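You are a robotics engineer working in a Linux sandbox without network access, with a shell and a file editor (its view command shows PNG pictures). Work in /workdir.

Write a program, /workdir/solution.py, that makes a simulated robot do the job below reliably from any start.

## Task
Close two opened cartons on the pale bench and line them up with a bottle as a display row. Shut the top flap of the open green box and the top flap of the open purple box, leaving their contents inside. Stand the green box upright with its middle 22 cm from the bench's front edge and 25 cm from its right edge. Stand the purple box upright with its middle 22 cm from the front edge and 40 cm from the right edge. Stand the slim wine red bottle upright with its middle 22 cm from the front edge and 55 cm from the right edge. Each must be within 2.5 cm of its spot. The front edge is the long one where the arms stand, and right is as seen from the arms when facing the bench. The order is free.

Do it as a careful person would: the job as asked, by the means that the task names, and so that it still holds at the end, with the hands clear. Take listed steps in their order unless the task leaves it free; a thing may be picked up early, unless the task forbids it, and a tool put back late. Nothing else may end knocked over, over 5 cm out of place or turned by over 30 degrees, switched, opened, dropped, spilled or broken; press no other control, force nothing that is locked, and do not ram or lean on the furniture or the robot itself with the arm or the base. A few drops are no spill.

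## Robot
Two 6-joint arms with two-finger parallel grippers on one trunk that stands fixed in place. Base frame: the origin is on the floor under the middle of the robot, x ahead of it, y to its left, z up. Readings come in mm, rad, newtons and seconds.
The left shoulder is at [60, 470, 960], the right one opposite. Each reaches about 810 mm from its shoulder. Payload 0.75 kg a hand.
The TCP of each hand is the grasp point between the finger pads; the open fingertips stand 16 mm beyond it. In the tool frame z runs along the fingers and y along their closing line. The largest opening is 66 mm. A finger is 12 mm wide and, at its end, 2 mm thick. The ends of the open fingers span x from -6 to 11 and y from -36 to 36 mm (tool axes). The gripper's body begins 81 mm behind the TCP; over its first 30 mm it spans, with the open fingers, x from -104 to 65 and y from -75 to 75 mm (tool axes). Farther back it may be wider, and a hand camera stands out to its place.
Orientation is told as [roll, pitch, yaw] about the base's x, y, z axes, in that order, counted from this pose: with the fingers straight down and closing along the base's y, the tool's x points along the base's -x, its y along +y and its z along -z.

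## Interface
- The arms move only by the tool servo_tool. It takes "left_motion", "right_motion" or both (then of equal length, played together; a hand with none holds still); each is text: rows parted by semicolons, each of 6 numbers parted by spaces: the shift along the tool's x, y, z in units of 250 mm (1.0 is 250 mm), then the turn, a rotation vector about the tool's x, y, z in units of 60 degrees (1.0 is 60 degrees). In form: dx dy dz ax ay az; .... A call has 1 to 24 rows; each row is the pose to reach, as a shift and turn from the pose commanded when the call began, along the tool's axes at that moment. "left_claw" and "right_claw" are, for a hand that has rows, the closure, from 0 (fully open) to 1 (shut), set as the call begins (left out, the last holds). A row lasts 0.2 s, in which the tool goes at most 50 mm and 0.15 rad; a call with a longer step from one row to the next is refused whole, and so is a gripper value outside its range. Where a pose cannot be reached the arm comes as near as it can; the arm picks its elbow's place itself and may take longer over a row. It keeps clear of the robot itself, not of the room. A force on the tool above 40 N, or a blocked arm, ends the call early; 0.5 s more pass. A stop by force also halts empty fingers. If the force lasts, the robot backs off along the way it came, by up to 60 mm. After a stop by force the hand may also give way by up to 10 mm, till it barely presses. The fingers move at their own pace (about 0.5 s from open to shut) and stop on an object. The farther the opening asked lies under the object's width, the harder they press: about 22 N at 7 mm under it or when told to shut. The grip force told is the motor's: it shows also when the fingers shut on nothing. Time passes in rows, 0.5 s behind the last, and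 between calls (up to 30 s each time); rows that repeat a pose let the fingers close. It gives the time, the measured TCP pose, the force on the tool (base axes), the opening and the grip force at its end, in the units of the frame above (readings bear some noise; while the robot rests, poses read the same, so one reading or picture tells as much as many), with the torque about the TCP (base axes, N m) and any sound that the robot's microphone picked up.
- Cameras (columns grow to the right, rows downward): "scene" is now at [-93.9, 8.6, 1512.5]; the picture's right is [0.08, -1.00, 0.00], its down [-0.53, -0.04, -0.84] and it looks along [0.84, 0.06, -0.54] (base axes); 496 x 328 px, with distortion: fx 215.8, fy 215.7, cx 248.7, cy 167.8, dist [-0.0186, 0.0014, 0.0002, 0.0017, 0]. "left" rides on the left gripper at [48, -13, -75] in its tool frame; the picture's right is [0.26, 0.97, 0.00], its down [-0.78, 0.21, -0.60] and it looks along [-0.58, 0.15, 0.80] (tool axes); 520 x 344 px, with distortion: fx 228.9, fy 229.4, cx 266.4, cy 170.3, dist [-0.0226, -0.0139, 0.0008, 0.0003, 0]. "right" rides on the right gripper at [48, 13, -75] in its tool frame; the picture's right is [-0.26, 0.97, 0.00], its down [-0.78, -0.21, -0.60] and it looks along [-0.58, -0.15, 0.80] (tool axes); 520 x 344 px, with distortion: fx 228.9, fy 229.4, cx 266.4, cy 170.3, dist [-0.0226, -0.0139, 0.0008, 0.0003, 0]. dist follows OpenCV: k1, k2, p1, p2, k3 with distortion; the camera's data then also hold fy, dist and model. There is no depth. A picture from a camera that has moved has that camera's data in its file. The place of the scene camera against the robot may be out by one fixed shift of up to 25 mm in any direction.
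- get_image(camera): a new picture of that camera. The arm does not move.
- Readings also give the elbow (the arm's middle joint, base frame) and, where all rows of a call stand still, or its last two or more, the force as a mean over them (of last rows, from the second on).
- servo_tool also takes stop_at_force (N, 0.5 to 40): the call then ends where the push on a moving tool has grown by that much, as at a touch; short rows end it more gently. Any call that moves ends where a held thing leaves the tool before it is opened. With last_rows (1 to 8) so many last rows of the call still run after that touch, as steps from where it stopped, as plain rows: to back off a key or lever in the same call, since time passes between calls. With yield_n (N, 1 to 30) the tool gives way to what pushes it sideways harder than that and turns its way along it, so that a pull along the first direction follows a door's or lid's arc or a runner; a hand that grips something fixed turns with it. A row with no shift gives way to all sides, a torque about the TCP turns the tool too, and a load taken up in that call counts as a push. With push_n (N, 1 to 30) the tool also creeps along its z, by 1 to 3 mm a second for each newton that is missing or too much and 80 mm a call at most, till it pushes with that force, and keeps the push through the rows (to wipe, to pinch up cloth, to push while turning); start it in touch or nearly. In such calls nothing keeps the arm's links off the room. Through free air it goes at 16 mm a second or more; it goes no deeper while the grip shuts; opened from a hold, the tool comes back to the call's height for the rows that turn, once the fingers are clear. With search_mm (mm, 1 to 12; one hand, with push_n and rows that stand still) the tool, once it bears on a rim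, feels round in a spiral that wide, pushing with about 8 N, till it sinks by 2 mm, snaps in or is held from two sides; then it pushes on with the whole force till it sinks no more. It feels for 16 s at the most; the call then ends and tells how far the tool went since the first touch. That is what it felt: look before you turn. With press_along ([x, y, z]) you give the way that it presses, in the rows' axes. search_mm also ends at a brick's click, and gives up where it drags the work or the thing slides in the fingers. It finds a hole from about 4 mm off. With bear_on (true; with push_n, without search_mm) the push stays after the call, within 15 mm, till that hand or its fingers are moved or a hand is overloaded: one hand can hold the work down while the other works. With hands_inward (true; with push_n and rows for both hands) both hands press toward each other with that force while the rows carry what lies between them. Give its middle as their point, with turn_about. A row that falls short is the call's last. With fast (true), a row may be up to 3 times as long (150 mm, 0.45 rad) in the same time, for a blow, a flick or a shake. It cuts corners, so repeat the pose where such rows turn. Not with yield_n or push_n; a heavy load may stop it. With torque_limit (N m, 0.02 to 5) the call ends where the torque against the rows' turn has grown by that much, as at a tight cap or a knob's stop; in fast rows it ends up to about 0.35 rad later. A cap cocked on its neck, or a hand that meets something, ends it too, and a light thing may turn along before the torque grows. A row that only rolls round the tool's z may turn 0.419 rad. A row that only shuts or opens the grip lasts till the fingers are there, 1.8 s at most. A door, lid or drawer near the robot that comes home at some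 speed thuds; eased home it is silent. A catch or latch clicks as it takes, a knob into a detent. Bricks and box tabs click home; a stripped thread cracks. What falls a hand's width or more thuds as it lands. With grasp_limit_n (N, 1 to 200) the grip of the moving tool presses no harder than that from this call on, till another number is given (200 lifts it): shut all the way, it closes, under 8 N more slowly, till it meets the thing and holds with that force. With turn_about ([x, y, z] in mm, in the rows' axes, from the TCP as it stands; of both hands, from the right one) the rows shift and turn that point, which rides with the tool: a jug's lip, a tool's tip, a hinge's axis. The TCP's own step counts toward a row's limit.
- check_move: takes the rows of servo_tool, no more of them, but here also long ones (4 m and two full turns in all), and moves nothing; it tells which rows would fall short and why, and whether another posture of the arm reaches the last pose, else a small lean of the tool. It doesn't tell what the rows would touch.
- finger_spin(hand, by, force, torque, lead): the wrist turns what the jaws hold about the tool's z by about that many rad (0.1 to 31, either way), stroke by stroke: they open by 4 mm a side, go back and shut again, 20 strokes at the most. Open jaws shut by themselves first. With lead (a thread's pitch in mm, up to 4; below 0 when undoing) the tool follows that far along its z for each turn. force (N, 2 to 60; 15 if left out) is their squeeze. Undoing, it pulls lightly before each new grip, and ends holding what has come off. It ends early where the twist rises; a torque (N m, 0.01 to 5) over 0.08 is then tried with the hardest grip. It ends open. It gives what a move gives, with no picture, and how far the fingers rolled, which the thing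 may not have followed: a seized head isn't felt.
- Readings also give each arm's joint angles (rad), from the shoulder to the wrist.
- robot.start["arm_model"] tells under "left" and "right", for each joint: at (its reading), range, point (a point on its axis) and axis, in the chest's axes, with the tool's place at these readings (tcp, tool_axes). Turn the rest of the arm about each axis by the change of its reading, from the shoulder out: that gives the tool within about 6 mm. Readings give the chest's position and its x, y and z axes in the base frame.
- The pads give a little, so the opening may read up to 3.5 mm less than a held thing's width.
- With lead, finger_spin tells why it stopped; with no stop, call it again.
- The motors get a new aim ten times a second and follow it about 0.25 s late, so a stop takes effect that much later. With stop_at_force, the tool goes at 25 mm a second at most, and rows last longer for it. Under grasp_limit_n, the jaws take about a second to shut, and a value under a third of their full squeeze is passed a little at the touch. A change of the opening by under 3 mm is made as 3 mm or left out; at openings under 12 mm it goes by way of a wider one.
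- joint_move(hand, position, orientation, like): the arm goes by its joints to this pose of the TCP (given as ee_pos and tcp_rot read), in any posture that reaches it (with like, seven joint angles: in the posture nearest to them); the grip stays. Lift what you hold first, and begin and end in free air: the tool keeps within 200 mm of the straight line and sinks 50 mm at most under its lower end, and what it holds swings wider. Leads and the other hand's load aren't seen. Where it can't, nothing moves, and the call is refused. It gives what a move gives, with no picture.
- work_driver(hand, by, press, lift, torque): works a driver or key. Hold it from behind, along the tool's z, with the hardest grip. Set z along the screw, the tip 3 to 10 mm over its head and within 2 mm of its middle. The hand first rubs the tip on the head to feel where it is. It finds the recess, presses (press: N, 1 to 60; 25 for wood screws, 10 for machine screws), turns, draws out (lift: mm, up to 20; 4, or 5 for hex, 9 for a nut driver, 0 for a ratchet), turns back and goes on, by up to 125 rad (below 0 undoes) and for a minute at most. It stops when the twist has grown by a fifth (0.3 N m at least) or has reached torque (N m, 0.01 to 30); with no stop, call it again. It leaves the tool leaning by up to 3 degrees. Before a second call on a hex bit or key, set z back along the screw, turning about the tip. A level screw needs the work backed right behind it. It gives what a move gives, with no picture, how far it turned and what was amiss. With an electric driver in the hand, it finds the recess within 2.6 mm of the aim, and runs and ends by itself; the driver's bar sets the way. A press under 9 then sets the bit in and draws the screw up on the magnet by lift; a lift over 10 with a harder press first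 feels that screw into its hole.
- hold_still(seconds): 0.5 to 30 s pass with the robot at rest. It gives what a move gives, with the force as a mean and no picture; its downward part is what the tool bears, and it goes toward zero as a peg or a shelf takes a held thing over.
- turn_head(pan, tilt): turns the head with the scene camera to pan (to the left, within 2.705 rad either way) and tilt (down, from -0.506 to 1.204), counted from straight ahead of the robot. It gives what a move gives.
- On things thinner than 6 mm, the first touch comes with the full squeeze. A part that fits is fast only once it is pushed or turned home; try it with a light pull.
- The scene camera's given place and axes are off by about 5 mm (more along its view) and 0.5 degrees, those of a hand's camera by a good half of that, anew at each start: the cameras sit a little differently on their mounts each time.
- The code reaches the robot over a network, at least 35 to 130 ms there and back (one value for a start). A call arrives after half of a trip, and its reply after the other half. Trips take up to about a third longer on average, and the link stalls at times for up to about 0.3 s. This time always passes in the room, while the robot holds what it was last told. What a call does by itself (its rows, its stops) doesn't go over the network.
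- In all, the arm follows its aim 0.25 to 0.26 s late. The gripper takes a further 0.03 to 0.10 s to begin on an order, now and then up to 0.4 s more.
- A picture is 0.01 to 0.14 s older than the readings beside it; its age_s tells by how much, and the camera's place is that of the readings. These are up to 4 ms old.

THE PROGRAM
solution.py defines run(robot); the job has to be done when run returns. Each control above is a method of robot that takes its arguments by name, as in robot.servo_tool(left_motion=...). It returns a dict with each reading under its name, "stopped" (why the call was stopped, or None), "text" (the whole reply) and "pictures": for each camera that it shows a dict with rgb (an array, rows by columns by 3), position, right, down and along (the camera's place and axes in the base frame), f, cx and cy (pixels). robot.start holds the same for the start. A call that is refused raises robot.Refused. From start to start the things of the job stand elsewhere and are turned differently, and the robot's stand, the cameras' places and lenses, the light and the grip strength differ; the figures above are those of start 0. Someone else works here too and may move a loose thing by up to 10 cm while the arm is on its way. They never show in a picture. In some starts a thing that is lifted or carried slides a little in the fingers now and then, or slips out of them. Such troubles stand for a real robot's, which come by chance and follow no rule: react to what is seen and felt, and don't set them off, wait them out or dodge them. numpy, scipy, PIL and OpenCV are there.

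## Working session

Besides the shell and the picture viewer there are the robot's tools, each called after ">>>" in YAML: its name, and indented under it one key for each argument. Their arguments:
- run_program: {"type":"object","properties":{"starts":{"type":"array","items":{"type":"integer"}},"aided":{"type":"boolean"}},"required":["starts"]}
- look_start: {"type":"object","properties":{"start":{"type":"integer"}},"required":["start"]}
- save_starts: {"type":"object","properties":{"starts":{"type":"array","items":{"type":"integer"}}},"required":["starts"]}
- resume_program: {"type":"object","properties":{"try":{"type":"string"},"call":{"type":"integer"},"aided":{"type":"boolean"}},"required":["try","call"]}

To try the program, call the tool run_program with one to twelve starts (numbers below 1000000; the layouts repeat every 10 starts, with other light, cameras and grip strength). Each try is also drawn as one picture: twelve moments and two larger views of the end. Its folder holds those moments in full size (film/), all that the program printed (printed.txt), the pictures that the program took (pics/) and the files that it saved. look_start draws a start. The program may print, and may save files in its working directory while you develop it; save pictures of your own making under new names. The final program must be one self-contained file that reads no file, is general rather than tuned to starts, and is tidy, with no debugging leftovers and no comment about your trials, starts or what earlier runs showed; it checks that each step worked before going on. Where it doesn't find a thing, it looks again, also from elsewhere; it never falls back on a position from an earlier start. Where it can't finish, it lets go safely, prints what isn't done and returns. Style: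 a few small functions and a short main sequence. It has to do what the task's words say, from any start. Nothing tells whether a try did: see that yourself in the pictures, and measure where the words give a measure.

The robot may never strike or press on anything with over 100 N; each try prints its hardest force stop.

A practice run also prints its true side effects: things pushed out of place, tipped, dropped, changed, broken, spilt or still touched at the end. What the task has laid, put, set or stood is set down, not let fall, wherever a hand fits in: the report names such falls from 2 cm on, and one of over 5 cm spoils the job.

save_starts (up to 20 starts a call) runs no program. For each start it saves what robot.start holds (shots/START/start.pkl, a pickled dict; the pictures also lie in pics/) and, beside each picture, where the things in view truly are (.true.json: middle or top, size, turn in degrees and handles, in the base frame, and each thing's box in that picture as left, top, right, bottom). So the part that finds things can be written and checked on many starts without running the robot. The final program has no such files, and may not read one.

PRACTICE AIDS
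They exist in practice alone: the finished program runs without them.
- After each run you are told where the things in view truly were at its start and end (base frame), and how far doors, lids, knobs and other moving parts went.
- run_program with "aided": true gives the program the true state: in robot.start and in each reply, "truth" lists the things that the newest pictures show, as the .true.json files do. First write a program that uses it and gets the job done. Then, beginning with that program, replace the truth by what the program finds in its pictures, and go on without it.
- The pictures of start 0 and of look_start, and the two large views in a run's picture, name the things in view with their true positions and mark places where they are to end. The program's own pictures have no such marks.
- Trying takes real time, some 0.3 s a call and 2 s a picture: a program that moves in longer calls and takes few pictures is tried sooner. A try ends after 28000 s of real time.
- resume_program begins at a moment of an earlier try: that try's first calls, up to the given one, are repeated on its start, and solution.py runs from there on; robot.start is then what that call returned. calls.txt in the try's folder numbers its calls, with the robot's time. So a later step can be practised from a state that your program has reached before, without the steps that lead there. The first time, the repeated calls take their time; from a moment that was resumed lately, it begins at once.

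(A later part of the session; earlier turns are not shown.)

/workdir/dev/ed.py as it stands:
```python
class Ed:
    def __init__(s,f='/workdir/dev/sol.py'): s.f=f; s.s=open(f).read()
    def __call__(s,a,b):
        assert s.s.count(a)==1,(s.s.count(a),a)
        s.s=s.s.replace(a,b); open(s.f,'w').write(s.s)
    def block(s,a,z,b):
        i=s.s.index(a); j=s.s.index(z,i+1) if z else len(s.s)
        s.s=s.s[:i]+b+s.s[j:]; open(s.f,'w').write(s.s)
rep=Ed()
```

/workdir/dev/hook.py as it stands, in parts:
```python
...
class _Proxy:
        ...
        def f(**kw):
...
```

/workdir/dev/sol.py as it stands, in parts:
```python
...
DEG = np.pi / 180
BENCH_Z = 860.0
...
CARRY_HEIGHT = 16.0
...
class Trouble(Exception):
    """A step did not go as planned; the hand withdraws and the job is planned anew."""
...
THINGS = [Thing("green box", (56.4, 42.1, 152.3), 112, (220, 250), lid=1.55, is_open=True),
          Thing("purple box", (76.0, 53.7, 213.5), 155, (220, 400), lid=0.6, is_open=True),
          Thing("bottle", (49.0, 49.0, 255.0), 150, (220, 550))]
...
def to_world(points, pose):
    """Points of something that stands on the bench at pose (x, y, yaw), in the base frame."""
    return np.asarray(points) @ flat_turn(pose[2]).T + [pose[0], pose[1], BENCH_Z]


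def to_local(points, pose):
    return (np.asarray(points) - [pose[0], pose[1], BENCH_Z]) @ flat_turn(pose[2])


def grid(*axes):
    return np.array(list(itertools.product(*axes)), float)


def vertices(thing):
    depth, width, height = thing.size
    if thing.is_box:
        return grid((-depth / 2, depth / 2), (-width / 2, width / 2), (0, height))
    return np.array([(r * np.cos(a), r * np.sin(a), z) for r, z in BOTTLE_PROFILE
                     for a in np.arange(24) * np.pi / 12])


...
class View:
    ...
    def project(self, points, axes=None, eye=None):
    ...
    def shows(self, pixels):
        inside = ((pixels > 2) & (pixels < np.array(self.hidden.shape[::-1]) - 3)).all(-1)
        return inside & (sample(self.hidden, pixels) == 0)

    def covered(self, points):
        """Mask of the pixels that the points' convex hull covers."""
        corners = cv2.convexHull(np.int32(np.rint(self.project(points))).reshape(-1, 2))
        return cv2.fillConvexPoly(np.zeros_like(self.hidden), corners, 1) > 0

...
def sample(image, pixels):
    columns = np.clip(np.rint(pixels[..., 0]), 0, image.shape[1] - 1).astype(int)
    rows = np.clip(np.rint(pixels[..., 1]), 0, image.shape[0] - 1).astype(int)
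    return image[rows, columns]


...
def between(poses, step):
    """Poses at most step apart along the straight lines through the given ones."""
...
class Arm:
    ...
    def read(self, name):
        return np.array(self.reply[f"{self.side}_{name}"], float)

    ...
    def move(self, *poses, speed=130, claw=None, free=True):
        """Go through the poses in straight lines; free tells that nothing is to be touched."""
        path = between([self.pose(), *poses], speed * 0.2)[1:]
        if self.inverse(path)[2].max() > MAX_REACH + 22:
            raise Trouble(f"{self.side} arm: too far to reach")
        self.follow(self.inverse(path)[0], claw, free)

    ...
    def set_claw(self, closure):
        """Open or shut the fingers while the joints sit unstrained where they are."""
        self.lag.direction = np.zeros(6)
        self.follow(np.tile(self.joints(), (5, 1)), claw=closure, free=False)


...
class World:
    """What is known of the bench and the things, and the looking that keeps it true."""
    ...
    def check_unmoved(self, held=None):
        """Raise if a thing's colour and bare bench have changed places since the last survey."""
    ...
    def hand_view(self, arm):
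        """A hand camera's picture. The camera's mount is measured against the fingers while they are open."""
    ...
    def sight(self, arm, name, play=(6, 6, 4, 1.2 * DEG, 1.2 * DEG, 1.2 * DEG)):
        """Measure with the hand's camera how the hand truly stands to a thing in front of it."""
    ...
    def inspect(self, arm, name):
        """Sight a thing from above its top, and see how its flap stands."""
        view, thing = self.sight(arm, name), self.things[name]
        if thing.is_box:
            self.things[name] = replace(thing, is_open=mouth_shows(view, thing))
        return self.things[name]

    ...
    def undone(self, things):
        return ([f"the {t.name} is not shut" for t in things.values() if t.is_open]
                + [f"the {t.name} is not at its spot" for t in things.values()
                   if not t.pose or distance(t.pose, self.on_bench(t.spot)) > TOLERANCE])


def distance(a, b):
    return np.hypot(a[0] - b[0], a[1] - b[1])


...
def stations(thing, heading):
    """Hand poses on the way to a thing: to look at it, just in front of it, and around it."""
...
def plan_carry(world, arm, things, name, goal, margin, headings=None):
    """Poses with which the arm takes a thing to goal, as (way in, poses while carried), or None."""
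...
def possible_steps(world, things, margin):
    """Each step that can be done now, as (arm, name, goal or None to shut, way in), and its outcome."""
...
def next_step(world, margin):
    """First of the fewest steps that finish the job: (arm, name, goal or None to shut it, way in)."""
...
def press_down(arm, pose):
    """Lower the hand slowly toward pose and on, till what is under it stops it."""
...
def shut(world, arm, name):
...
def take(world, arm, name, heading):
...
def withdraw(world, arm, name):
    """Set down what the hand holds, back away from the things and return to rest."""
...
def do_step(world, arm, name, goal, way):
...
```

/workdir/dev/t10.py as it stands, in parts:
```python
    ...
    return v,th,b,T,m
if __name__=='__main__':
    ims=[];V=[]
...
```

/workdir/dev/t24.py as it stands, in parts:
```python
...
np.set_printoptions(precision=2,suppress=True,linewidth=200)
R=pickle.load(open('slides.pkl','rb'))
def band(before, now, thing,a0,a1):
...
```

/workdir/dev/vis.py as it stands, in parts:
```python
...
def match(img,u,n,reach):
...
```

```bash
cd /workdir/dev && export OMP_NUM_THREADS=1 && cat > t22.py <<'EOF'
from draw import *
np.set_printoptions(precision=2,suppress=True,linewidth=200)
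R=pickle.load(open('slides.pkl','rb'))
def slid_by(before, now, thing,P,low,pen):
    depth,width,height=thing.size
    span=np.linspace(-0.4,0.4,15)
    skin=np.vstack([grid(span*depth,span*width,[height]),grid([-depth/2],span*width,np.arange(thing.grip+low,height,2))])
    points=to_world(skin,thing.pose)
    points=points[before.shows(before.project(points))]
    a,b=(np.log(cv2.GaussianBlur(np.float32(v.lens['rgb']),(0,0),1.5)+20) for v in(before,now))
    S=np.arange(0,37,2)
    cost=[(np.abs(sample(b,before.project(points-[0,0,s]))-sample(a,before.project(points)))**P).mean()+pen*s for s in S]
    return S[np.argmin(cost)],min(cost),min(cost[:5]),len(points)
for P,low,pen in[(2,25,0),(2,35,0),(2,42,0)]:
  out={}; print('==',P,low,pen)
  for r in R:
    h=r['hand']; t=r['thing']; k=4*t.is_box
    e=slid_by(r['before'],r['now'],replace(t,pose=(h[0]+k*np.cos(h[3]),h[1]+k*np.sin(h[3]),h[3])),P,low,pen)
    out.setdefault((r['thing'].name,r['thing'].is_open),[]).append((r['slide'],*e))
  for k,v in out.items():
    v.sort(); print(k,'max small',np.max([x[1:] for x in v if x[0]<8],0),'n',min(x[4] for x in v),'big',' '.join(f'{x[0]:.0f}:{x[1]}/{x[3]:.2f}' for x in v if x[0]>10))
EOF
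python3 t22.py
```

```text
== 2 25 0
('bottle', False) max small [  2.    0.1   0.1 296. ] n 230 big 13:2/0.08 13:0/0.10 15:2/0.07 21:2/0.12 22:2/0.16 22:2/0.20 23:8/0.21 24:6/0.19 24:4/0.19
('purple box', False) max small [ 12.     0.35   0.37 349.  ] n 272 big 12:10/0.08 13:10/0.07 13:12/0.11 13:12/0.14 15:14/0.12 18:16/0.19 18:18/0.23 18:18/0.28 19:16/0.16 19:18/0.23 19:16/0.19 20:18/0.18 20:16/0.31 21:18/0.22 21:22/0.26 23:22/0.31 23:22/0.31
('green box', False) max small [  6.     0.09   0.09 345.  ] n 345 big 14:12/0.34 14:14/0.24 15:14/0.30 19:18/0.52 21:18/0.51 23:22/1.01 28:22/0.69 29:22/0.68 29:22/0.66 29:24/0.82 29:28/0.83
('green box', True) max small [  6.    0.1   0.1 345. ] n 345 big 17:14/0.24
== 2 35 0
('bottle', False) max small [  2.     0.13   0.13 221.  ] n 155 big 13:2/0.10 13:2/0.11 15:2/0.08 21:2/0.15 22:2/0.20 22:2/0.24 23:8/0.21 24:6/0.19 24:6/0.20
('purple box', False) max small [ 12.     0.21   0.27 274.  ] n 197 big 12:10/0.09 13:12/0.08 13:12/0.12 13:12/0.13 15:14/0.15 18:18/0.23 18:18/0.28 18:18/0.32 19:18/0.19 19:18/0.27 19:18/0.24 20:18/0.22 20:20/0.36 21:20/0.27 21:22/0.34 23:22/0.38 23:24/0.38
('green box', False) max small [  6.     0.04   0.04 270.  ] n 270 big 14:12/0.41 14:14/0.28 15:14/0.36 19:20/0.47 21:18/0.46 23:22/0.74 28:22/0.44 29:22/0.46 29:22/0.45 29:26/0.60 29:28/0.61
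('green box', True) max small [  6.     0.09   0.09 270.  ] n 270 big 17:14/0.28
== 2 42 0Traceback (most recent call last):
  File "/workdir/dev/t22.py", line 18, in <module>
    e=slid_by(r['before'],r['now'],replace(t,pose=(h[0]+k*np.cos(h[3]),h[1]+k*np.sin(h[3]),h[3])),P,low,pen)
  File "/workdir/dev/t22.py", line 7, in slid_by
    skin=np.vstack([grid(span*depth,span*width,[height]),grid([-depth/2],span*width,np.arange(thing.grip+low,height,2))])
    return _nx.concatenate(arrs, 0, dtype=dtype, casting=casting)
           ~~~~~~~~~~~~~~~^^^^^^^^^^^^^^^^^^^^^^^^^^^^^^^^^^^^^^^
ValueError: all the input array dimensions except for the concatenation axis must match exactly, but along dimension 1, the array at index 0 has size 3 and the array at index 1 has size 0
```

```bash
cd /workdir/dev && export OMP_NUM_THREADS=1 && cat > t24.py <<'EOF'
from draw import *
import time
np.set_printoptions(precision=2,suppress=True,linewidth=200)
R=pickle.load(open('slides.pkl','rb'))
def layers(view,thing,s):
    c=to_world(vertices(thing),thing.pose)-[0,0,s]
    return view.covered(c)*1+view.covered(c[c[:,2]==c[:,2].max()])
def band(before, now, thing,a0,a1,mode):
    band = layers(before,thing,a0)!=layers(before,thing,a1)
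    a,b=(np.log(cv2.GaussianBlur(np.float32(v.lens['rgb']),(0,0),1.5)[band]+20) for v in(before,now))
    d=np.abs(a-b).max(1)+2*np.ptp(a-b,axis=1)
    return [d.mean(),np.percentile(d,75),np.abs(a-b).mean(),np.percentile(np.abs(a-b).mean(1),80)][mode]
def show(f):
  out={}
  for r in R:
    h=r['hand']; t=r['thing']; k=4*t.is_box
    e=f(r['before'],r['now'],replace(t,pose=(h[0]+k*np.cos(h[3]),h[1]+k*np.sin(h[3]),h[3])),h)
    out.setdefault((r['thing'].name,r['thing'].is_open),[]).append((r['slide'],e))
  for k,v in out.items():
    print(k,'max tiny',round(max(x[1] for x in v if x[0]<3),2),'small',np.sort([x[1] for x in v if x[0]<8])[-4:],'big',' '.join(f'{x[0]:.0f}:{x[1]:.2f}' for x in sorted(v) if x[0]>14))
for a in[(8,15,0),(10,16,0),(10,16,1),(10,16,2)]:
    print(a); show(lambda b,n,t,h:band(b,n,t,*a))
EOF
python3 t24.py
```

```text
(8, 15, 0)
('bottle', False) max tiny 0.4 small [0.32 0.33 0.4  0.67] big 15:1.95 21:2.22 22:2.19 22:2.46 23:2.24 24:2.26 24:2.32
('purple box', False) max tiny 0.46 small [0.88 1.13 1.51 1.58] big 15:1.66 18:1.65 18:1.80 18:1.82 19:1.54 19:1.65 19:1.66 20:1.50 20:1.85 21:1.82 21:1.88 23:1.81 23:1.78
('green box', False) max tiny 0.44 small [0.36 0.36 0.38 0.44] big 14:0.70 15:1.04 19:1.04 21:1.18 23:1.96 28:1.14 29:1.19 29:1.12 29:1.40 29:1.32
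('green box', True) max tiny 0.41 small [0.37 0.38 0.38 0.41] big 17:1.12
(10, 16, 0)
('bottle', False) max tiny 0.39 small [0.28 0.28 0.39 0.56] big 15:1.78 21:2.29 22:2.24 22:2.44 23:2.26 24:2.25 24:2.32
('purple box', False) max tiny 0.44 small [0.68 0.87 1.36 1.42] big 15:1.59 18:1.67 18:1.85 18:1.86 19:1.55 19:1.69 19:1.68 20:1.46 20:1.87 21:1.79 21:1.89 23:1.81 23:1.74
('green box', False) max tiny 0.45 small [0.36 0.36 0.4  0.45] big 14:0.54 15:0.83 19:1.01 21:1.09 23:1.85 28:1.05 29:1.10 29:1.03 29:1.33 29:1.26
('green box', True) max tiny 0.43 small [0.38 0.4  0.4  0.43] big 17:1.07
(10, 16, 1)
('bottle', False) max tiny 0.52 small [0.3  0.31 0.52 0.61] big 15:2.44 21:2.60 22:2.50 22:2.75 23:2.68 24:2.65 24:2.71
('purple box', False) max tiny 0.55 small [1.09 1.28 1.92 2.04] big 15:2.06 18:2.19 18:2.22 18:2.35 19:2.08 19:2.22 19:2.18 20:1.99 20:2.48 21:2.32 21:2.38 23:2.30 23:2.34
('green box', False) max tiny 0.71 small [0.51 0.59 0.67 0.71] big 14:0.96 15:1.44 19:1.48 21:1.48 23:2.25 28:1.45 29:1.54 29:1.42 29:1.81 29:1.71
('green box', True) max tiny 0.84 small [0.67 0.71 0.72 0.84] big 17:1.52
(10, 16, 2)
('bottle', False) max tiny 0.16 small [0.11 0.14 0.16 0.19] big 15:0.56 21:0.78 22:0.76 22:0.85 23:0.79 24:0.77 24:0.84
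('purple box', False) max tiny 0.26 small [0.3  0.44 0.71 0.79] big 15:0.61 18:0.73 18:0.76 18:0.84 19:0.67 19:0.75 19:0.73 20:0.65 20:0.92 21:0.66 21:0.75 23:0.79 23:0.77
('green box', False) max tiny 0.3 small [0.23 0.25 0.26 0.3 ] big 14:0.42 15:0.59 19:0.77 21:0.77 23:1.03 28:0.72 29:0.76 29:0.73 29:0.84 29:0.82
('green box', True) max tiny 0.27 small [0.23 0.24 0.24 0.27] big 17:0.70
```

```bash
cd /workdir/dev && export OMP_NUM_THREADS=1 && python3 - <<'EOF'
from ed import rep
rep("TOLERANCE = 14.0 ","TOLERANCE = 12.0 ")
rep('''

# ------------------------------------------------------------------ the arms
''','''

def has_slipped(before, now, thing):
    """Whether two pictures of a held thing differ where its top would pass in a slide of over 8 mm."""
    layers = [before.covered(corners) * 1 + before.covered(corners[corners[:, 2] == corners[:, 2].max()])
              for corners in (to_world(vertices(thing) - [0, 0, slide], thing.pose) for slide in (8, 15))]
    first, second = (cv2.GaussianBlur(np.float32(view.lens["rgb"]), (0, 0), 1.5) + 20 for view in (before, now))
    change = np.log(second / first)[layers[0] != layers[1]]
    return (np.abs(change).max(1) + 2 * np.ptp(change, axis=1)).mean() > 0.75


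# ------------------------------------------------------------------ the arms
''')
rep.block('def take(world','def withdraw','''def reach_around(world, arm, name, heading):
    _, near, around = stations(world.things[name], heading)
    arm.move(near + (near - around) * 0.4, near, speed=60)
    world.sight(arm, name, (3, 3, 0, 0.5 * DEG, 0, 0.5 * DEG))
    for pose in np.linspace(near, around, 5)[[1, 2, 4]]:
        arm.move(pose, speed=35)


def in_hand(arm, thing):
    x, y, _, heading, _ = arm.pose()
    return replace(thing, pose=(*to_world([4 * thing.is_box, 0, 0], (x, y, heading))[:2], heading))


def pick_up(world, arm, name, pose):
    """Grip the thing between the fingers and lift it to pose. Gives a test of whether it has slipped."""
    arm.set_claw(1)
    thing = in_hand(arm, world.things[name])
    if not thing.size[1] - 14 < arm.read("opening") < thing.size[1] + 6:
        raise Trouble(f"the {name} is not in the fingers")
    arm.loaded = True
    gripped = world.hand_view(arm)
    arm.move(pose, speed=30)
    return lambda: has_slipped(gripped, world.hand_view(arm), thing)


def set_down(arm, pose):
    """Lower the held thing till the bench bears it, relax the arm and let go."""
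    press_down(arm, pose)
    arm.loaded = False
    arm.set_claw(1)
    arm.set_claw(0)


def carry(world, arm, name, goal):
    plan = plan_carry(world, arm, world.things, name, goal, 10) or plan_carry(world, arm, world.things, name, goal, 4)
    if not plan:
        raise Trouble(f"no room to move the {name}")
    path = between(plan[1], 55)
    reach_around(world, arm, name, path[0][3])
    try:
        slipped = pick_up(world, arm, name, path[0])
        world.check_unmoved(held=name)
        for pose, onward in zip(path, path[1:]):
            if slipped():
                print(f"The {name} has slid in the fingers; gripping it anew.")
                set_down(arm, pose - LIFT)
                arm.move(pose - LIFT, speed=30, free=False)
                slipped = pick_up(world, arm, name, pose)
            arm.move(onward, speed=60)
        set_down(arm, path[-1] - LIFT)
    finally:
        world.things[name] = in_hand(arm, world.things[name])
    look, near, _ = stations(world.things[name], arm.pose()[3])
    arm.move(np.r_[near[:2], arm.pose()[2:]], speed=40)
    arm.move(look, speed=80)


''')
rep("CARRY_HEIGHT = 16.0\n","LIFT = np.array([0, 0, 16.0, 0, 0])     # things are carried just clear of the bench\n")
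rep('''    lift = [0, 0, CARRY_HEIGHT, 0, 0]
    first = stations(thing, heading)[2] + lift''','''    first = stations(thing, heading)[2] + LIFT''')
rep("[2] + lift","[2] + LIFT")
EOF
cat t8.py
```

```text
import sys,pickle,json,time
from sol import *
import sol
np.set_printoptions(precision=1,suppress=True,linewidth=200)
class Fake:
    Refused=ValueError
    def __init__(s,i): s.start=pickle.load(open(f'../shots/{i}/start.pkl','rb'))
    def turn_head(s,**k): pass
    def get_image(s,camera): return s.start
for i in map(int,sys.argv[2:]) if sys.argv[2:] else range(20):
    w=World(Fake(i)); t0=time.time()
    T={t['name']:t for t in json.load(open(f'../shots/{i}/pics/000_scene.true.json'))['things']}
    b=np.array(T['bench front strip']['top'][:2])-[130,750]
    t=T['locked wine red rinse bottle']; a=t['yaw']*DEG; t['centre'][:2]=t['centre'][:2]+5*np.array([-np.sin(a),np.cos(a)])
    try: w.survey()
    except Trouble as e: print(i,e); continue
    s=f"{i} bench {np.array(w.bench[:2])-b} {w.bench[2]/DEG:.1f} dz {w.head_shift[2]:.1f}"
    for t,n in zip(w.things.values(),['sage green hair oil box','plum shampoo box','locked wine red rinse bottle']):
        s+=f" | {to_local([*t.pose[:2],0],w.bench)[:2]-(T[n]['centre'][:2]-b)} {t.pose[2]/DEG:.1f}"
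    print(s,round(time.time()-t0,1))
    if sys.argv[1]=='plan':
        s=''
        while w.undone(w.things):
            st=next_step(w,12)
            if not st: s+=' NONE'; break
            a,n,g,way=st
            if g: p=plan_carry(w,a,w.things,n,g,12)[1]; s+=f" {a.side[0]}:{n[0]}->{to_local([*g,0],w.bench)[:2].round()} h{p[0][3]/DEG:.0f},{p[-1][3]/DEG:.0f} r{len(p)};"
            else: s+=f" {a.side[0]}:shut {n[0]};"
            w.things[n]=replace(w.things[n],**({'pose':(*g,p[-1][3])} if g else {'is_open':False}))
        print('   ',s,round(time.time()-t0,1))
```

```bash
cd /workdir/dev && export OMP_NUM_THREADS=1 && python3 - <<'EOF'
from ed import rep
rep('''        for pose, onward in zip(path, path[1:]):
            if slipped():''','''        for pose in path:
            arm.move(pose, speed=60)
            if slipped():''')
rep('''            arm.move(onward, speed=60)
''','')
rep('''def possible_steps(world, things, margin):
    """Each step that can be done now, as (arm, name, goal or None to shut, way in), and its outcome."""''','''def possible_steps(world, things):
    """The steps worth trying, as (name, free place to move it to or None to shut it)."""''')
rep("possible_steps(world, things, margin):","possible_steps(world, things):")
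EOF
cat > t25.py <<'EOF'
import sys,pickle,json,time
from sol import *
np.set_printoptions(precision=0,suppress=True,linewidth=200)
class Fake:
    Refused=ValueError
    def __init__(s,i): s.start=pickle.load(open(f'../shots/{i}/start.pkl','rb'))
N=['sage green hair oil box','plum shampoo box','locked wine red rinse bottle']
def make(i):
    w=World(Fake(i))
    T={t['name']:t for t in json.load(open(f'../shots/{i}/pics/000_scene.true.json'))['things']}
    w.bench=(*(np.array(T['bench front strip']['top'][:2])-[130,750]),0)
    for t,n in zip(THINGS,N): w.things[t.name]=replace(t,pose=(*T[n]['centre'][:2],0.0))
    return w
def desc(w): return f'bench {np.array(w.bench[:2])} '+' '.join(f"{t.name[0]}{to_local([*t.pose[:2],0],w.bench)[:2]}{t.pose[2]/DEG:.0f}{'o'*t.is_open}" for t in w.things.values())
if __name__=='__main__':
  bad=0; seeds=range(int(sys.argv[1]),int(sys.argv[2])); tm=0
  for seed in seeds:
    rng=np.random.default_rng(seed); w=make(seed%10); when=rng.choice([0,0,0,1,2,3]); k=0; s=''
    while w.undone(w.things) and k<14:
        t0=time.time(); st=next_step(w,12) or next_step(w,5); tm=max(tm,time.time()-t0)
        if not st: print(seed,'NONE',desc(w),s,round(time.time()-t0),flush=True); bad+=1; break
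        a,n,g,way=st
        if k==when:
            t=w.things[n]
            while True:
                d=rng.uniform(40,100); an=rng.uniform(0,2*np.pi); p=(t.pose[0]+d*np.cos(an),t.pose[1]+d*np.sin(an),t.pose[2]+rng.uniform(-1,1)*float(sys.argv[3])*DEG)
                u=to_local([*p[:2],0],w.bench)
                if 55<u[0]<265 and u[1]>55 and all(distance(p,o.pose)>80 for o in w.things.values() if o is not t): break
            w.things[n]=replace(t,pose=p); s+=' MOVE '+n[0]
        elif g:
            p=(plan_carry(w,a,w.things,n,g,10) or plan_carry(w,a,w.things,n,g,4))[1]; w.things[n]=replace(w.things[n],pose=(*g,p[-1][3])); s+=f' {a.side[0]}{n[0]}c'
        else: w.things[n]=replace(w.things[n],is_open=False); s+=f' {a.side[0]}{n[0]}s'
        k+=1
    if k>=14: print(seed,'LOOP',desc(w),s); bad+=1
  print('bad',bad,'of',len(seeds),'max time',tm)
EOF
(timeout 550 python3 t25.py 0 40 0 > /tmp/a.txt & timeout 550 python3 t25.py 100 140 25 > /tmp/b.txt; wait); cat /tmp/a.txt /tmp/b.txt
```

```text
bad 0 of 40 max time 1.1028311252593994
bad 0 of 40 max time 2.6235127449035645
```

```bash
cd /workdir/dev && export OMP_NUM_THREADS=1 && (timeout 560 python3 t25.py 200 500 0 > /tmp/a.txt & timeout 560 python3 t25.py 1000 1250 25 > /tmp/b.txt; wait); cat /tmp/a.txt /tmp/b.txt
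```

```text
273 NONE bench [ 340. -450.] g[122. 380.]0o p[ 63. 320.]0o b[193. 636.]0  MOVE g 3
bad 1 of 300 max time 3.443988084793091
1103 NONE bench [ 340. -450.] g[111. 385.]2o p[ 63. 320.]0o b[193. 636.]0  MOVE g 5
1137 NONE bench [ 340. -450.] g[ 62. 470.]0 p[ 81. 387.]-23 b[220. 550.]-22  lgs rps lbc MOVE p 1
1149 NONE bench [ 340. -450.] g[260. 170.]16o p[220. 100.]0 b[ 97. 629.]0  rps rpc rgc MOVE g 2
bad 3 of 250 max time 4.766541481018066
```

```bash
cd /workdir/dev && export OMP_NUM_THREADS=1 && python3 - <<'EOF'
from ed import rep
rep('''    if arm.loaded:
        set_down(arm, np.r_[arm.pose()[:2], BENCH_Z + world.things[name].grip, arm.pose()[3:]])
    here''','''    if arm.loaded and arm.read("opening") > 20:
        set_down(arm, np.r_[arm.pose()[:2], BENCH_Z + world.things[name].grip, arm.pose()[3:]])
    arm.loaded = False
    here''')
rep.block('def do_step','def run','''def do_step(world, arm, name, goal, way):
    """Move a thing to goal, or shut it if there is none, and clear the hand away whatever happens."""
    try:
        arm.move(*way, claw=0)
        world.check_unmoved()
        thing = world.inspect(arm, name)
        if goal:
            carry(world, arm, name, goal)
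        elif thing.is_open:
            shut(world, arm, name)
    except Trouble as trouble:
        print(f"Trying again: {trouble}")
    for _ in range(3):
        with suppress(Trouble):
            return withdraw(world, arm, name)
    arm.set_claw(0)
    raise Trouble(f"the {arm.side} arm has let go but cannot withdraw")


''')
rep("import itertools\n","import itertools\nfrom contextlib import suppress\n")
rep('''            self.reply, self.commanded = self.robot.servo_tool(**order), part[-1]
''','''            try:
                self.reply, self.commanded = self.robot.servo_tool(**order), part[-1]
            except self.robot.Refused as refusal:
                raise Trouble(f"{self.side} arm: {refusal}") from refusal
''')
rep('''        try:
            self.reply = self.robot.joint_move(''','''        with suppress(self.robot.Refused):
            self.reply = self.robot.joint_move(''')
rep('''        except self.robot.Refused:
            pass
''','')
rep('''    parts holds (edges as a function of pose, pose, play of the pose); a play is the expected
    error, 0 for what is fixed. Gives the poses and, for each, the share of its edges that match.
''','''    parts holds (edges as a function of pose, pose, play of the pose); a play is the expected
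    error, 0 for what is fixed. The camera turns about pivot and begins at guess, in units of its
    play. Gives the poses and, for each, the share of its edges that match.
''')
EOF
cat sol.py hook.py > ../solution.py; python3 -c "import sol"
```

```text
(no output)
```

>>> run_program:
  starts: [20,5,30,31,32,33,34,35,36,37,38,39]
  aided: true

```text
start 20: the program ran to its end; ended at 292 s after 180 calls; force stops 0; side effects: none; picture: runs/012_start20/film.png
truly, at the start (base frame, mm): locked wine red rinse bottle middle [424.0, 243.0, 987.0], turned 157.0 degrees; bench front strip top [470.0, 350.0, 860.0], turned -90.0 degrees; sage green hair oil box flap middle [531.0, 104.0, 1034.0], turned to 120.0 degrees (shut 0.0, open 160.0); plum shampoo box flap middle [511.0, -39.0, 1099.0], turned to 120.0 degrees (shut 0.0, open 160.0); plum shampoo box middle [511.0, -80.0, 966.0], turned 0.0 degrees; sage green hair oil box middle [531.0, 70.0, 936.0], turned 0.0 degrees
truly, at the end (base frame, mm): locked wine red rinse bottle middle [562.0, 145.0, 987.0], turned 157.0 degrees; bench front strip top [470.0, 350.0, 860.0], turned -90.0 degrees; sage green hair oil box flap middle [558.0, -150.0, 1012.0], turned to -0.0 degrees (shut 0.0, open 160.0); plum shampoo box flap middle [558.0, -6.0, 1073.0], turned to -0.0 degrees (shut 0.0, open 160.0); plum shampoo box middle [558.0, -4.0, 966.0], turned -1.0 degrees; sage green hair oil box middle [558.0, -148.0, 936.0], turned -1.0 degrees
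truly, parts that move: sage green hair oil box flap turns from 0 (shut) to 160 (open) degrees: 120 at the start, -0 to 120.2 on the way, -0 at the end; plum shampoo box flap turns from 0 (shut) to 160 (open) degrees: 120 at the start, -0 to 120 on the way, -0 at the end; check scale tare button slides from 0 (shut) to 2 (open) mm: -0 at the start, -0 to -0 on the way, -0 at the end; hair mask flip lid turns from 0 (shut) to 150 (open) degrees: -0 at the start, -0 to -0 on the way, -0 at the end; copper brown shampoo bottle pump slides from 0 (shut) to 8 (open) mm: -0 at the start, -0 to -0 on the way, -0 at the end
------------------------------------------------------------------------------------------------------------------------------------------------------------------------------------------------------------------------------------------------------------------------------------------------------------------------------------------------------------------------------------------------------------------------------------------------------------------------------------------------------------------------------------------------------------------------------------------------------------------------------------------------------------------------------------------------------------------------------------------------------------------------------------------------------------------------------------------------------------------------------------------------------------------------------------------------------------------------------------------------------------------------------------------------------------------------------------------------------------------------------------------------------------------------------------------------------------------------------------------------------------------------------------------------------------------------------------------------------------------------------------------------------------------------------------------------------------------------------------------------------------------------------------------------------------------------------------------------------------------------------------------------------------------------------------------------------------------------------------------------------------------------------------------------------------------------------------------------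---------------------------------------------------------------------------------------------------------------------------------------------------------------------------------------------------------------------------------------------------------------------------------------------------------------------------------------------------------------------------------------------------------------------------------------------------------------------------------------------------------------------------------------------------------------------------------------------------------------------------------------------------------------------------------------------------------------------------------------------------

start 5: the program ran to its end; ended at 285 s after 180 calls; force stops 0; side effects: none; picture: runs/012_start5/film.png
truly, at the start (base frame, mm): locked wine red rinse bottle middle [423.0, 196.0, 987.0], turned 120.0 degrees; bench front strip top [420.0, 300.0, 860.0], turned -90.0 degrees; sage green hair oil box flap middle [457.0, 54.0, 1034.0], turned to 120.0 degrees (shut 0.0, open 160.0); plum shampoo box flap middle [437.0, -89.0, 1099.0], turned to 120.0 degrees (shut 0.0, open 160.0); plum shampoo box middle [437.0, -130.0, 966.0], turned 0.0 degrees; sage green hair oil box middle [457.0, 20.0, 936.0], turned 0.0 degrees; repair shampoo flask middle [437.0, -130.0, 964.0], turned 0.0 degrees
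truly, at the end (base frame, mm): locked wine red rinse bottle middle [518.0, 99.0, 987.0], turned 120.0 degrees; bench front strip top [420.0, 300.0, 860.0], turned -90.0 degrees; sage green hair oil box flap middle [511.0, -203.0, 1012.0], turned to -0.0 degrees (shut 0.0, open 160.0); plum shampoo box flap middle [510.0, -52.0, 1073.0], turned to -0.0 degrees (shut 0.0, open 160.0); plum shampoo box middle [510.0, -50.0, 966.0], turned 0.0 degrees; sage green hair oil box middle [512.0, -201.0, 936.0], turned -1.0 degrees
truly, parts that move: sage green hair oil box flap turns from 0 (shut) to 160 (open) degrees: 120 at the start, -0 to 120.1 on the way, -0 at the end; plum shampoo box flap turns from 0 (shut) to 160 (open) degrees: 120 at the start, -0 to 120 on the way, -0 at the end; check scale tare button slides from 0 (shut) to 2 (open) mm: -0 at the start, -0 to -0 on the way, -0 at the end; hair mask flip lid turns from 0 (shut) to 150 (open) degrees: -0 at the start, -0 to -0 on the way, -0 at the end; conditioner flip lid turns from 0 (shut) to 150 (open) degrees: -0 at the start, -0 to -0 on the way, -0 at the end; copper brown shampoo bottle pump slides from 0 (shut) to 8 (open) mm: -0 at the start, -0 to -0 on the way, -0 at the end
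------------------------------------------------------------------------------------------------------------------------------------------------------------------------------------------------------------------------------------------------------------------------------------------------------------------------------------------------------------------------------------------------------------------------------------------------------------------------------------------------------------------------------------------------------------------------------------------------------------------------------------------------------------------------------------------------------------------------------------------------------------------------------------------------------------------------------------------------------------------------------------------------------------------------------------------------------------------------------------------------------------------------------------------------------------------------------------------------------------------------------------------------------------------------------------------------------------------------------------------------------------------------------------------------------------------------------------------------------------------------------------------------------------------------------------------------------------------------------------------------------------------------------------------------------------------------------------------------------------------------------------------------------------------------------------------------------------------------------------------------------------------------------------------------------------------------------------------------------------------------------------------------------------------------------------------------------------------------------------------------------------------------------------------------------------------------------------------------------------------------------------------------------------------------------------------------------------------------------------------------------------------------------------------------------------------------------------------------------------------------------------------------------------------------------------------------------------------------------------------------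---------------------------------------------------------------------------------------------------

start 30: the program ran to its end; ended at 353 s after 221 calls; force stops 0; side effects: none; picture: runs/012_start30/film.png
truly, at the start (base frame, mm): locked wine red rinse bottle middle [424.0, 243.0, 987.0], turned 157.0 degrees; bench front strip top [470.0, 350.0, 860.0], turned -90.0 degrees; sage green hair oil box flap middle [531.0, 104.0, 1034.0], turned to 120.0 degrees (shut 0.0, open 160.0); plum shampoo box flap middle [511.0, -39.0, 1099.0], turned to 120.0 degrees (shut 0.0, open 160.0); plum shampoo box middle [511.0, -80.0, 966.0], turned 0.0 degrees; sage green hair oil box middle [531.0, 70.0, 936.0], turned 0.0 degrees
truly, at the end (base frame, mm): locked wine red rinse bottle middle [564.0, 143.0, 987.0], turned 136.0 degrees; bench front strip top [470.0, 350.0, 860.0], turned -90.0 degrees; sage green hair oil box flap middle [561.0, -151.0, 1012.0], turned to -0.0 degrees (shut 0.0, open 160.0); plum shampoo box flap middle [554.0, -1.0, 1073.0], turned to -0.0 degrees (shut 0.0, open 160.0); plum shampoo box middle [554.0, 1.0, 966.0], turned 0.0 degrees; sage green hair oil box middle [561.0, -150.0, 936.0], turned 0.0 degrees
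truly, parts that move: sage green hair oil box flap turns from 0 (shut) to 160 (open) degrees: 120 at the start, -0 to 120.1 on the way, -0 at the end; plum shampoo box flap turns from 0 (shut) to 160 (open) degrees: 120 at the start, -0 to 120 on the way, -0 at the end; check scale tare button slides from 0 (shut) to 2 (open) mm: -0 at the start, -0 to -0 on the way, -0 at the end; copper brown shampoo bottle pump slides from 0 (shut) to 8 (open) mm: -0 at the start, -0 to -0 on the way, -0 at the end; conditioner flip lid turns from 0 (shut) to 150 (open) degrees: -0 at the start, -0 to -0 on the way, -0 at the end; hair mask flip lid turns from 0 (shut) to 150 (open) degrees: -0 at the start, -0 to -0 on the way, -0 at the end
---------------------------------------------------------------------------------------------------------------------------------------------------------------------------------------------------------------------------------------------------------------------------------------------------------------------------------------------------------------------------------------------------------------------------------------------------------------------------------------------------------------------------------------------------------------------------------------------------------------------------------------------------------------------------------------------------------------------------------------------------------------------------------------------------------------------------------------------------------------------------------------------------------------------------------------------------------------------------------------------------------------------------------------------------------------------------------------------------------------------------------------------------------------------------------------------------------------------------------------------------------------------------------------------------------------------------------------------------------------------------------------------------------------------------------------------------------------------------------------------------------------------------------------------------------------------------------------------------------------------------------------------------------------------------------------------------------------------------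------------------------------------------------------------------------------------------------------------------------------------------------------------------------------------------------------------------------------------------------------------------------------------------------------------------------------------------------------------------------------------------------------------------------------------------------------------------------------------------------------------------------------------------------------------------------------------------------------------------------------------------------------------------------------------------------------------------------------------------------------------------------------------------------------------------------------------------------------------------------

start 31: the program ran to its end; ended at 287 s after 185 calls; force stops 0; side effects: none; picture: runs/012_start31/film.png
truly, at the start (base frame, mm): locked wine red rinse bottle middle [456.0, 185.0, 987.0], turned -165.0 degrees; bench front strip top [420.0, 300.0, 860.0], turned -90.0 degrees; sage green hair oil box flap middle [357.0, 54.0, 1034.0], turned to 120.0 degrees (shut 0.0, open 160.0); plum shampoo box flap middle [337.0, -89.0, 1099.0], turned to 120.0 degrees (shut 0.0, open 160.0); plum shampoo box middle [337.0, -130.0, 966.0], turned 0.0 degrees; sage green hair oil box middle [357.0, 20.0, 936.0], turned 0.0 degrees; repair shampoo flask middle [337.0, -130.0, 964.0], turned 0.0 degrees; check scale tare button middle [604.0, 305.0, 879.0], slid to -0.0 (shut 0.0, open 2.0)
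truly, at the end (base frame, mm): locked wine red rinse bottle middle [508.0, 100.0, 987.0], turned 172.0 degrees; bench front strip top [420.0, 300.0, 860.0], turned -90.0 degrees; sage green hair oil box flap middle [510.0, -206.0, 1012.0], turned to -0.0 degrees (shut 0.0, open 160.0); plum shampoo box flap middle [510.0, -53.0, 1073.0], turned to -0.0 degrees (shut 0.0, open 160.0); plum shampoo box middle [510.0, -51.0, 966.0], turned 0.0 degrees; sage green hair oil box middle [510.0, -204.0, 936.0], turned 0.0 degrees
truly, parts that move: sage green hair oil box flap turns from 0 (shut) to 160 (open) degrees: 120 at the start, -0 to 120 on the way, -0 at the end; plum shampoo box flap turns from 0 (shut) to 160 (open) degrees: 120 at the start, -0 to 120 on the way, -0 at the end; check scale tare button slides from 0 (shut) to 2 (open) mm: -0 at the start, -0 to -0 on the way, -0 at the end; hair mask flip lid turns from 0 (shut) to 150 (open) degrees: -0 at the start, -0 to -0 on the way, -0 at the end; conditioner flip lid turns from 0 (shut) to 150 (open) degrees: -0 at the start, -0 to -0 on the way, -0 at the end; conditioner flip lid turns from 0 (shut) to 150 (open) degrees: -0 at the start, -0 to -0 on the way, -0 at the end; conditioner flip lid turns from 0 (shut) to 150 (open) degrees: -0 at the start, -0 to -0 on the way, -0 at the end; conditioner flip lid turns from 0 (shut) to 150 (open) degrees: -0 at the start, -0 to -0 on the way, -0 at the end
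------------------------------------------------------------------------------------------------------------------------------------------------------------------------------------------------------------------------------------------------------------------------------------------------------------------------------------------------------------------------------------------------------------------------------------------------------------------------------------------------------------------------------------------------------------------------------------------------------------------------------------------------------------------------------------------------------------------------------------------------------------------------------------------------------------------------------------------------------------------------------------------------------------------------------------------------------------------------------------------------------------------------------------------------------------------------------------------------------------------------------------------------------------------------------------------------------------------------------------------------------------------------------------------------------------------------------------------------------------------------------------------------------------------------------------------------------------------------------------------------------------------------------------------------------------------------------------------------------------------------------------------------------------------------------------------------------------------------------------------------------------------------------------------------------------------------------------------------------------------------------------------------------------------------------------------------------------------------------------------------------------------------------------------------------------------------------------------------------------------------------------------------------------------------------------------------------------------------------------------------------------------------------------------------------------------------------------------------------------------------------------------------------------------------------------------------------------------------------------------------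---------------------------------------------------------------------------------------------------

start 32: the program ran to its end; ended at 288 s after 185 calls; force stops 0; side effects: none; picture: runs/012_start32/film.png
truly, at the start (base frame, mm): locked wine red rinse bottle middle [479.0, 222.0, 987.0], turned -104.0 degrees; bench front strip top [470.0, 350.0, 860.0], turned -90.0 degrees; sage green hair oil box flap middle [409.0, 104.0, 1034.0], turned to 120.0 degrees (shut 0.0, open 160.0); plum shampoo box flap middle [389.0, -39.0, 1099.0], turned to 120.0 degrees (shut 0.0, open 160.0); plum shampoo box middle [389.0, -80.0, 966.0], turned 0.0 degrees; sage green hair oil box middle [409.0, 70.0, 936.0], turned 0.0 degrees
truly, at the end (base frame, mm): locked wine red rinse bottle middle [555.0, 144.0, 987.0], turned -127.0 degrees; bench front strip top [470.0, 350.0, 860.0], turned -90.0 degrees; sage green hair oil box flap middle [558.0, -159.0, 1012.0], turned to -0.0 degrees (shut 0.0, open 160.0); plum shampoo box flap middle [563.0, -1.0, 1073.0], turned to -0.0 degrees (shut 0.0, open 160.0); plum shampoo box middle [563.0, 1.0, 966.0], turned 2.0 degrees; sage green hair oil box middle [558.0, -158.0, 936.0], turned -3.0 degrees
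truly, parts that move: sage green hair oil box flap turns from 0 (shut) to 160 (open) degrees: 120 at the start, -0 to 120 on the way, -0 at the end; plum shampoo box flap turns from 0 (shut) to 160 (open) degrees: 120 at the start, -0 to 120 on the way, -0 at the end; check scale tare button slides from 0 (shut) to 2 (open) mm: -0 at the start, -0 to -0 on the way, -0 at the end; hair mask flip lid turns from 0 (shut) to 150 (open) degrees: -0 at the start, -0 to -0 on the way, -0 at the end; conditioner flip lid turns from 0 (shut) to 150 (open) degrees: -0 at the start, -0 to -0 on the way, -0 at the end; conditioner flip lid turns from 0 (shut) to 150 (open) degrees: -0 at the start, -0 to -0 on the way, -0 at the end; conditioner flip lid turns from 0 (shut) to 150 (open) degrees: -0 at the start, -0 to -0 on the way, -0 at the end; conditioner flip lid turns from 0 (shut) to 150 (open) degrees: -0 at the start, -0 to -0 on the way, -0 at the end
-----------------------------------------------------------------------------------------------------------------------------------------------------------------------------------------------------------------------------------------------------------------------------------------------------------------------------------------------------------------------------------------------------------------------------------------------------------------------------------------------------------------------------------------------------------------------------------------------------------------------------------------------------------------------------------------------------------------------------------------------------------------------------------------------------------------------------------------------------------------------------------------------------------------------------------------------------------------------------------------------------------------------------------------------------------------------------------------------------------------------------------------------------------------------------------------------------------------------------------------------------------------------------------------------------------------------------------------------------------------------------------------------------------------------------------------------------------------------------------------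----------------------------------------------------------------------------------------------------------------------------------------------------------------------------------------------------------------------------------------------------------------------------------------------------------------------------------------------------------------------------------------------------------------------------------------------------------------------------------------------------------------------------------------------------------------------------------------------------------------------------------------------------------------------------------------------------------------------------------------------------------------------------------------------------------------------------------------------------------------------------------------------------------------------------------------------------------------------------------------------------------------------------------------------------------------------------------------------------------

start 33: the program ran to its end; ended at 295 s after 189 calls; force stops 0; side effects: none; picture: runs/012_start33/film.png
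truly, at the start (base frame, mm): locked wine red rinse bottle middle [533.0, 186.0, 987.0], turned 96.0 degrees; bench front strip top [470.0, 300.0, 860.0], turned -90.0 degrees; sage green hair oil box flap middle [423.0, 54.0, 1034.0], turned to 120.0 degrees (shut 0.0, open 160.0); plum shampoo box flap middle [403.0, -89.0, 1099.0], turned to 120.0 degrees (shut 0.0, open 160.0); plum shampoo box middle [403.0, -130.0, 966.0], turned 0.0 degrees; sage green hair oil box middle [423.0, 20.0, 936.0], turned 0.0 degrees; repair shampoo flask middle [403.0, -130.0, 964.0], turned 0.0 degrees
truly, at the end (base frame, mm): locked wine red rinse bottle middle [566.0, 96.0, 987.0], turned 77.0 degrees; bench front strip top [470.0, 300.0, 860.0], turned -90.0 degrees; sage green hair oil box flap middle [560.0, -202.0, 1012.0], turned to -0.0 degrees (shut 0.0, open 160.0); plum shampoo box flap middle [563.0, -52.0, 1073.0], turned to -0.0 degrees (shut 0.0, open 160.0); plum shampoo box middle [563.0, -49.0, 966.0], turned 0.0 degrees; sage green hair oil box middle [560.0, -200.0, 936.0], turned 1.0 degrees
truly, parts that move: sage green hair oil box flap turns from 0 (shut) to 160 (open) degrees: 120 at the start, -0 to 120 on the way, -0 at the end; plum shampoo box flap turns from 0 (shut) to 160 (open) degrees: 120 at the start, -0 to 120 on the way, -0 at the end; check scale tare button slides from 0 (shut) to 2 (open) mm: -0 at the start, -0 to -0 on the way, -0 at the end; hair mask flip lid turns from 0 (shut) to 150 (open) degrees: -0 at the start, -0 to -0 on the way, -0 at the end; copper brown shampoo bottle pump slides from 0 (shut) to 8 (open) mm: -0 at the start, -0 to -0 on the way, -0 at the end; conditioner flip lid turns from 0 (shut) to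 150 (open) degrees: -0 at the start, -0 to -0 on the way, -0 at the end; conditioner flip lid turns from 0 (shut) to 150 (open) degrees: -0 at the start, -0 to -0 on the way, -0 at the end; conditioner flip lid turns from 0 (shut) to 150 (open) degrees: -0 at the start, -0 to -0 on the way, -0 at the end
-----------------------------------------------------------------------------------------------------------------------------------------------------------------------------------------------------------------------------------------------------------------------------------------------------------------------------------------------------------------------------------------------------------------------------------------------------------------------------------------------------------------------------------------------------------------------------------------------------------------------------------------------------------------------------------------------------------------------------------------------------------------------------------------------------------------------------------------------------------------------------------------------------------------------------------------------------------------------------------------------------------------------------------------------------------------------------------------------------------------------------------------------------------------------------------------------------------------------------------------------------------------------------------------------------------------------------------------------------------------------------------------------------------------------------------------------------------------------------------------------------------------------------------------------------------------------------------------------------------------------------------------------------------------------------------------------------------------------------------------------------------------------------------------------------------------------------------------------------------------------------------------------------------------------------------------------------------------------------------------------------------------------------------------------------------------------------------------------------------------------------------------------------------------------------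----------------------------------------------------------------------------------------------------------------------------------------------------------------------------------------------------------------------------------------------------------------------------------------------------------------------------------------------------------------------------------------------------------------------

start 34: the program ran to its end; ended at 286 s after 179 calls; force stops 0; side effects: none; picture: runs/012_start34/film.png
truly, at the start (base frame, mm): locked wine red rinse bottle middle [415.0, 174.0, 987.0], turned -110.0 degrees; bench front strip top [470.0, 300.0, 860.0], turned -90.0 degrees; sage green hair oil box flap middle [517.0, 54.0, 1034.0], turned to 120.0 degrees (shut 0.0, open 160.0); plum shampoo box flap middle [497.0, -89.0, 1099.0], turned to 120.0 degrees (shut 0.0, open 160.0); plum shampoo box middle [497.0, -130.0, 966.0], turned 0.0 degrees; sage green hair oil box middle [517.0, 20.0, 936.0], turned 0.0 degrees
truly, at the end (base frame, mm): locked wine red rinse bottle middle [557.0, 95.0, 987.0], turned -110.0 degrees; bench front strip top [470.0, 300.0, 860.0], turned -90.0 degrees; sage green hair oil box flap middle [558.0, -203.0, 1012.0], turned to -0.0 degrees (shut 0.0, open 160.0); plum shampoo box flap middle [557.0, -51.0, 1073.0], turned to -0.0 degrees (shut 0.0, open 160.0); plum shampoo box middle [557.0, -49.0, 966.0], turned 0.0 degrees; sage green hair oil box middle [558.0, -201.0, 936.0], turned -2.0 degrees
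truly, parts that move: sage green hair oil box flap turns from 0 (shut) to 160 (open) degrees: 120 at the start, -0 to 120.1 on the way, -0 at the end; plum shampoo box flap turns from 0 (shut) to 160 (open) degrees: 120 at the start, -0 to 120 on the way, -0 at the end; check scale tare button slides from 0 (shut) to 2 (open) mm: -0 at the start, -0 to -0 on the way, -0 at the end; hair mask flip lid turns from 0 (shut) to 150 (open) degrees: -0 at the start, -0 to -0 on the way, -0 at the end; conditioner flip lid turns from 0 (shut) to 150 (open) degrees: -0 at the start, -0 to -0 on the way, -0 at the end; copper brown shampoo bottle pump slides from 0 (shut) to 8 (open) mm: -0 at the start, -0 to -0 on the way, -0 at the end
---------------------------------------------------------------------------------------------------------------------------------------------------------------------------------------------------------------------------------------------------------------------------------------------------------------------------------------------------------------------------------------------------------------------------------------------------------------------------------------------------------------------------------------------------------------------------------------------------------------------------------------------------------------------------------------------------------------------------------------------------------------------------------------------------------------------------------------------------------------------------------------------------------------------------------------------------------------------------------------------------------------------------------------------------------------------------------------------------------------------------------------------------------------------------------------------------------------------------------------------------------------------------------------------------------------------------------------------------------------------------------------------------------------------------------------------------------------------------------------------------------------------------------------------------------------------------------------------------------------------------------------------------------------------------------------------------------------------------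------------------------------------------------------------------------------------------------------------------------------------------------------------------------------------------------------------------------------------------------------------------------------------------------------------------------------------------------------------------------------------------------------------------------------------------------------------------------------------------------------------------------------------------------------------------------------------------------------------------------------------------------------------------------------------------------------------------------------------------------------------------------------------------------------------------------------------------------------------------------

start 35: the program ran to its end; ended at 285 s after 189 calls; force stops 0; side effects: none; picture: runs/012_start35/film.png
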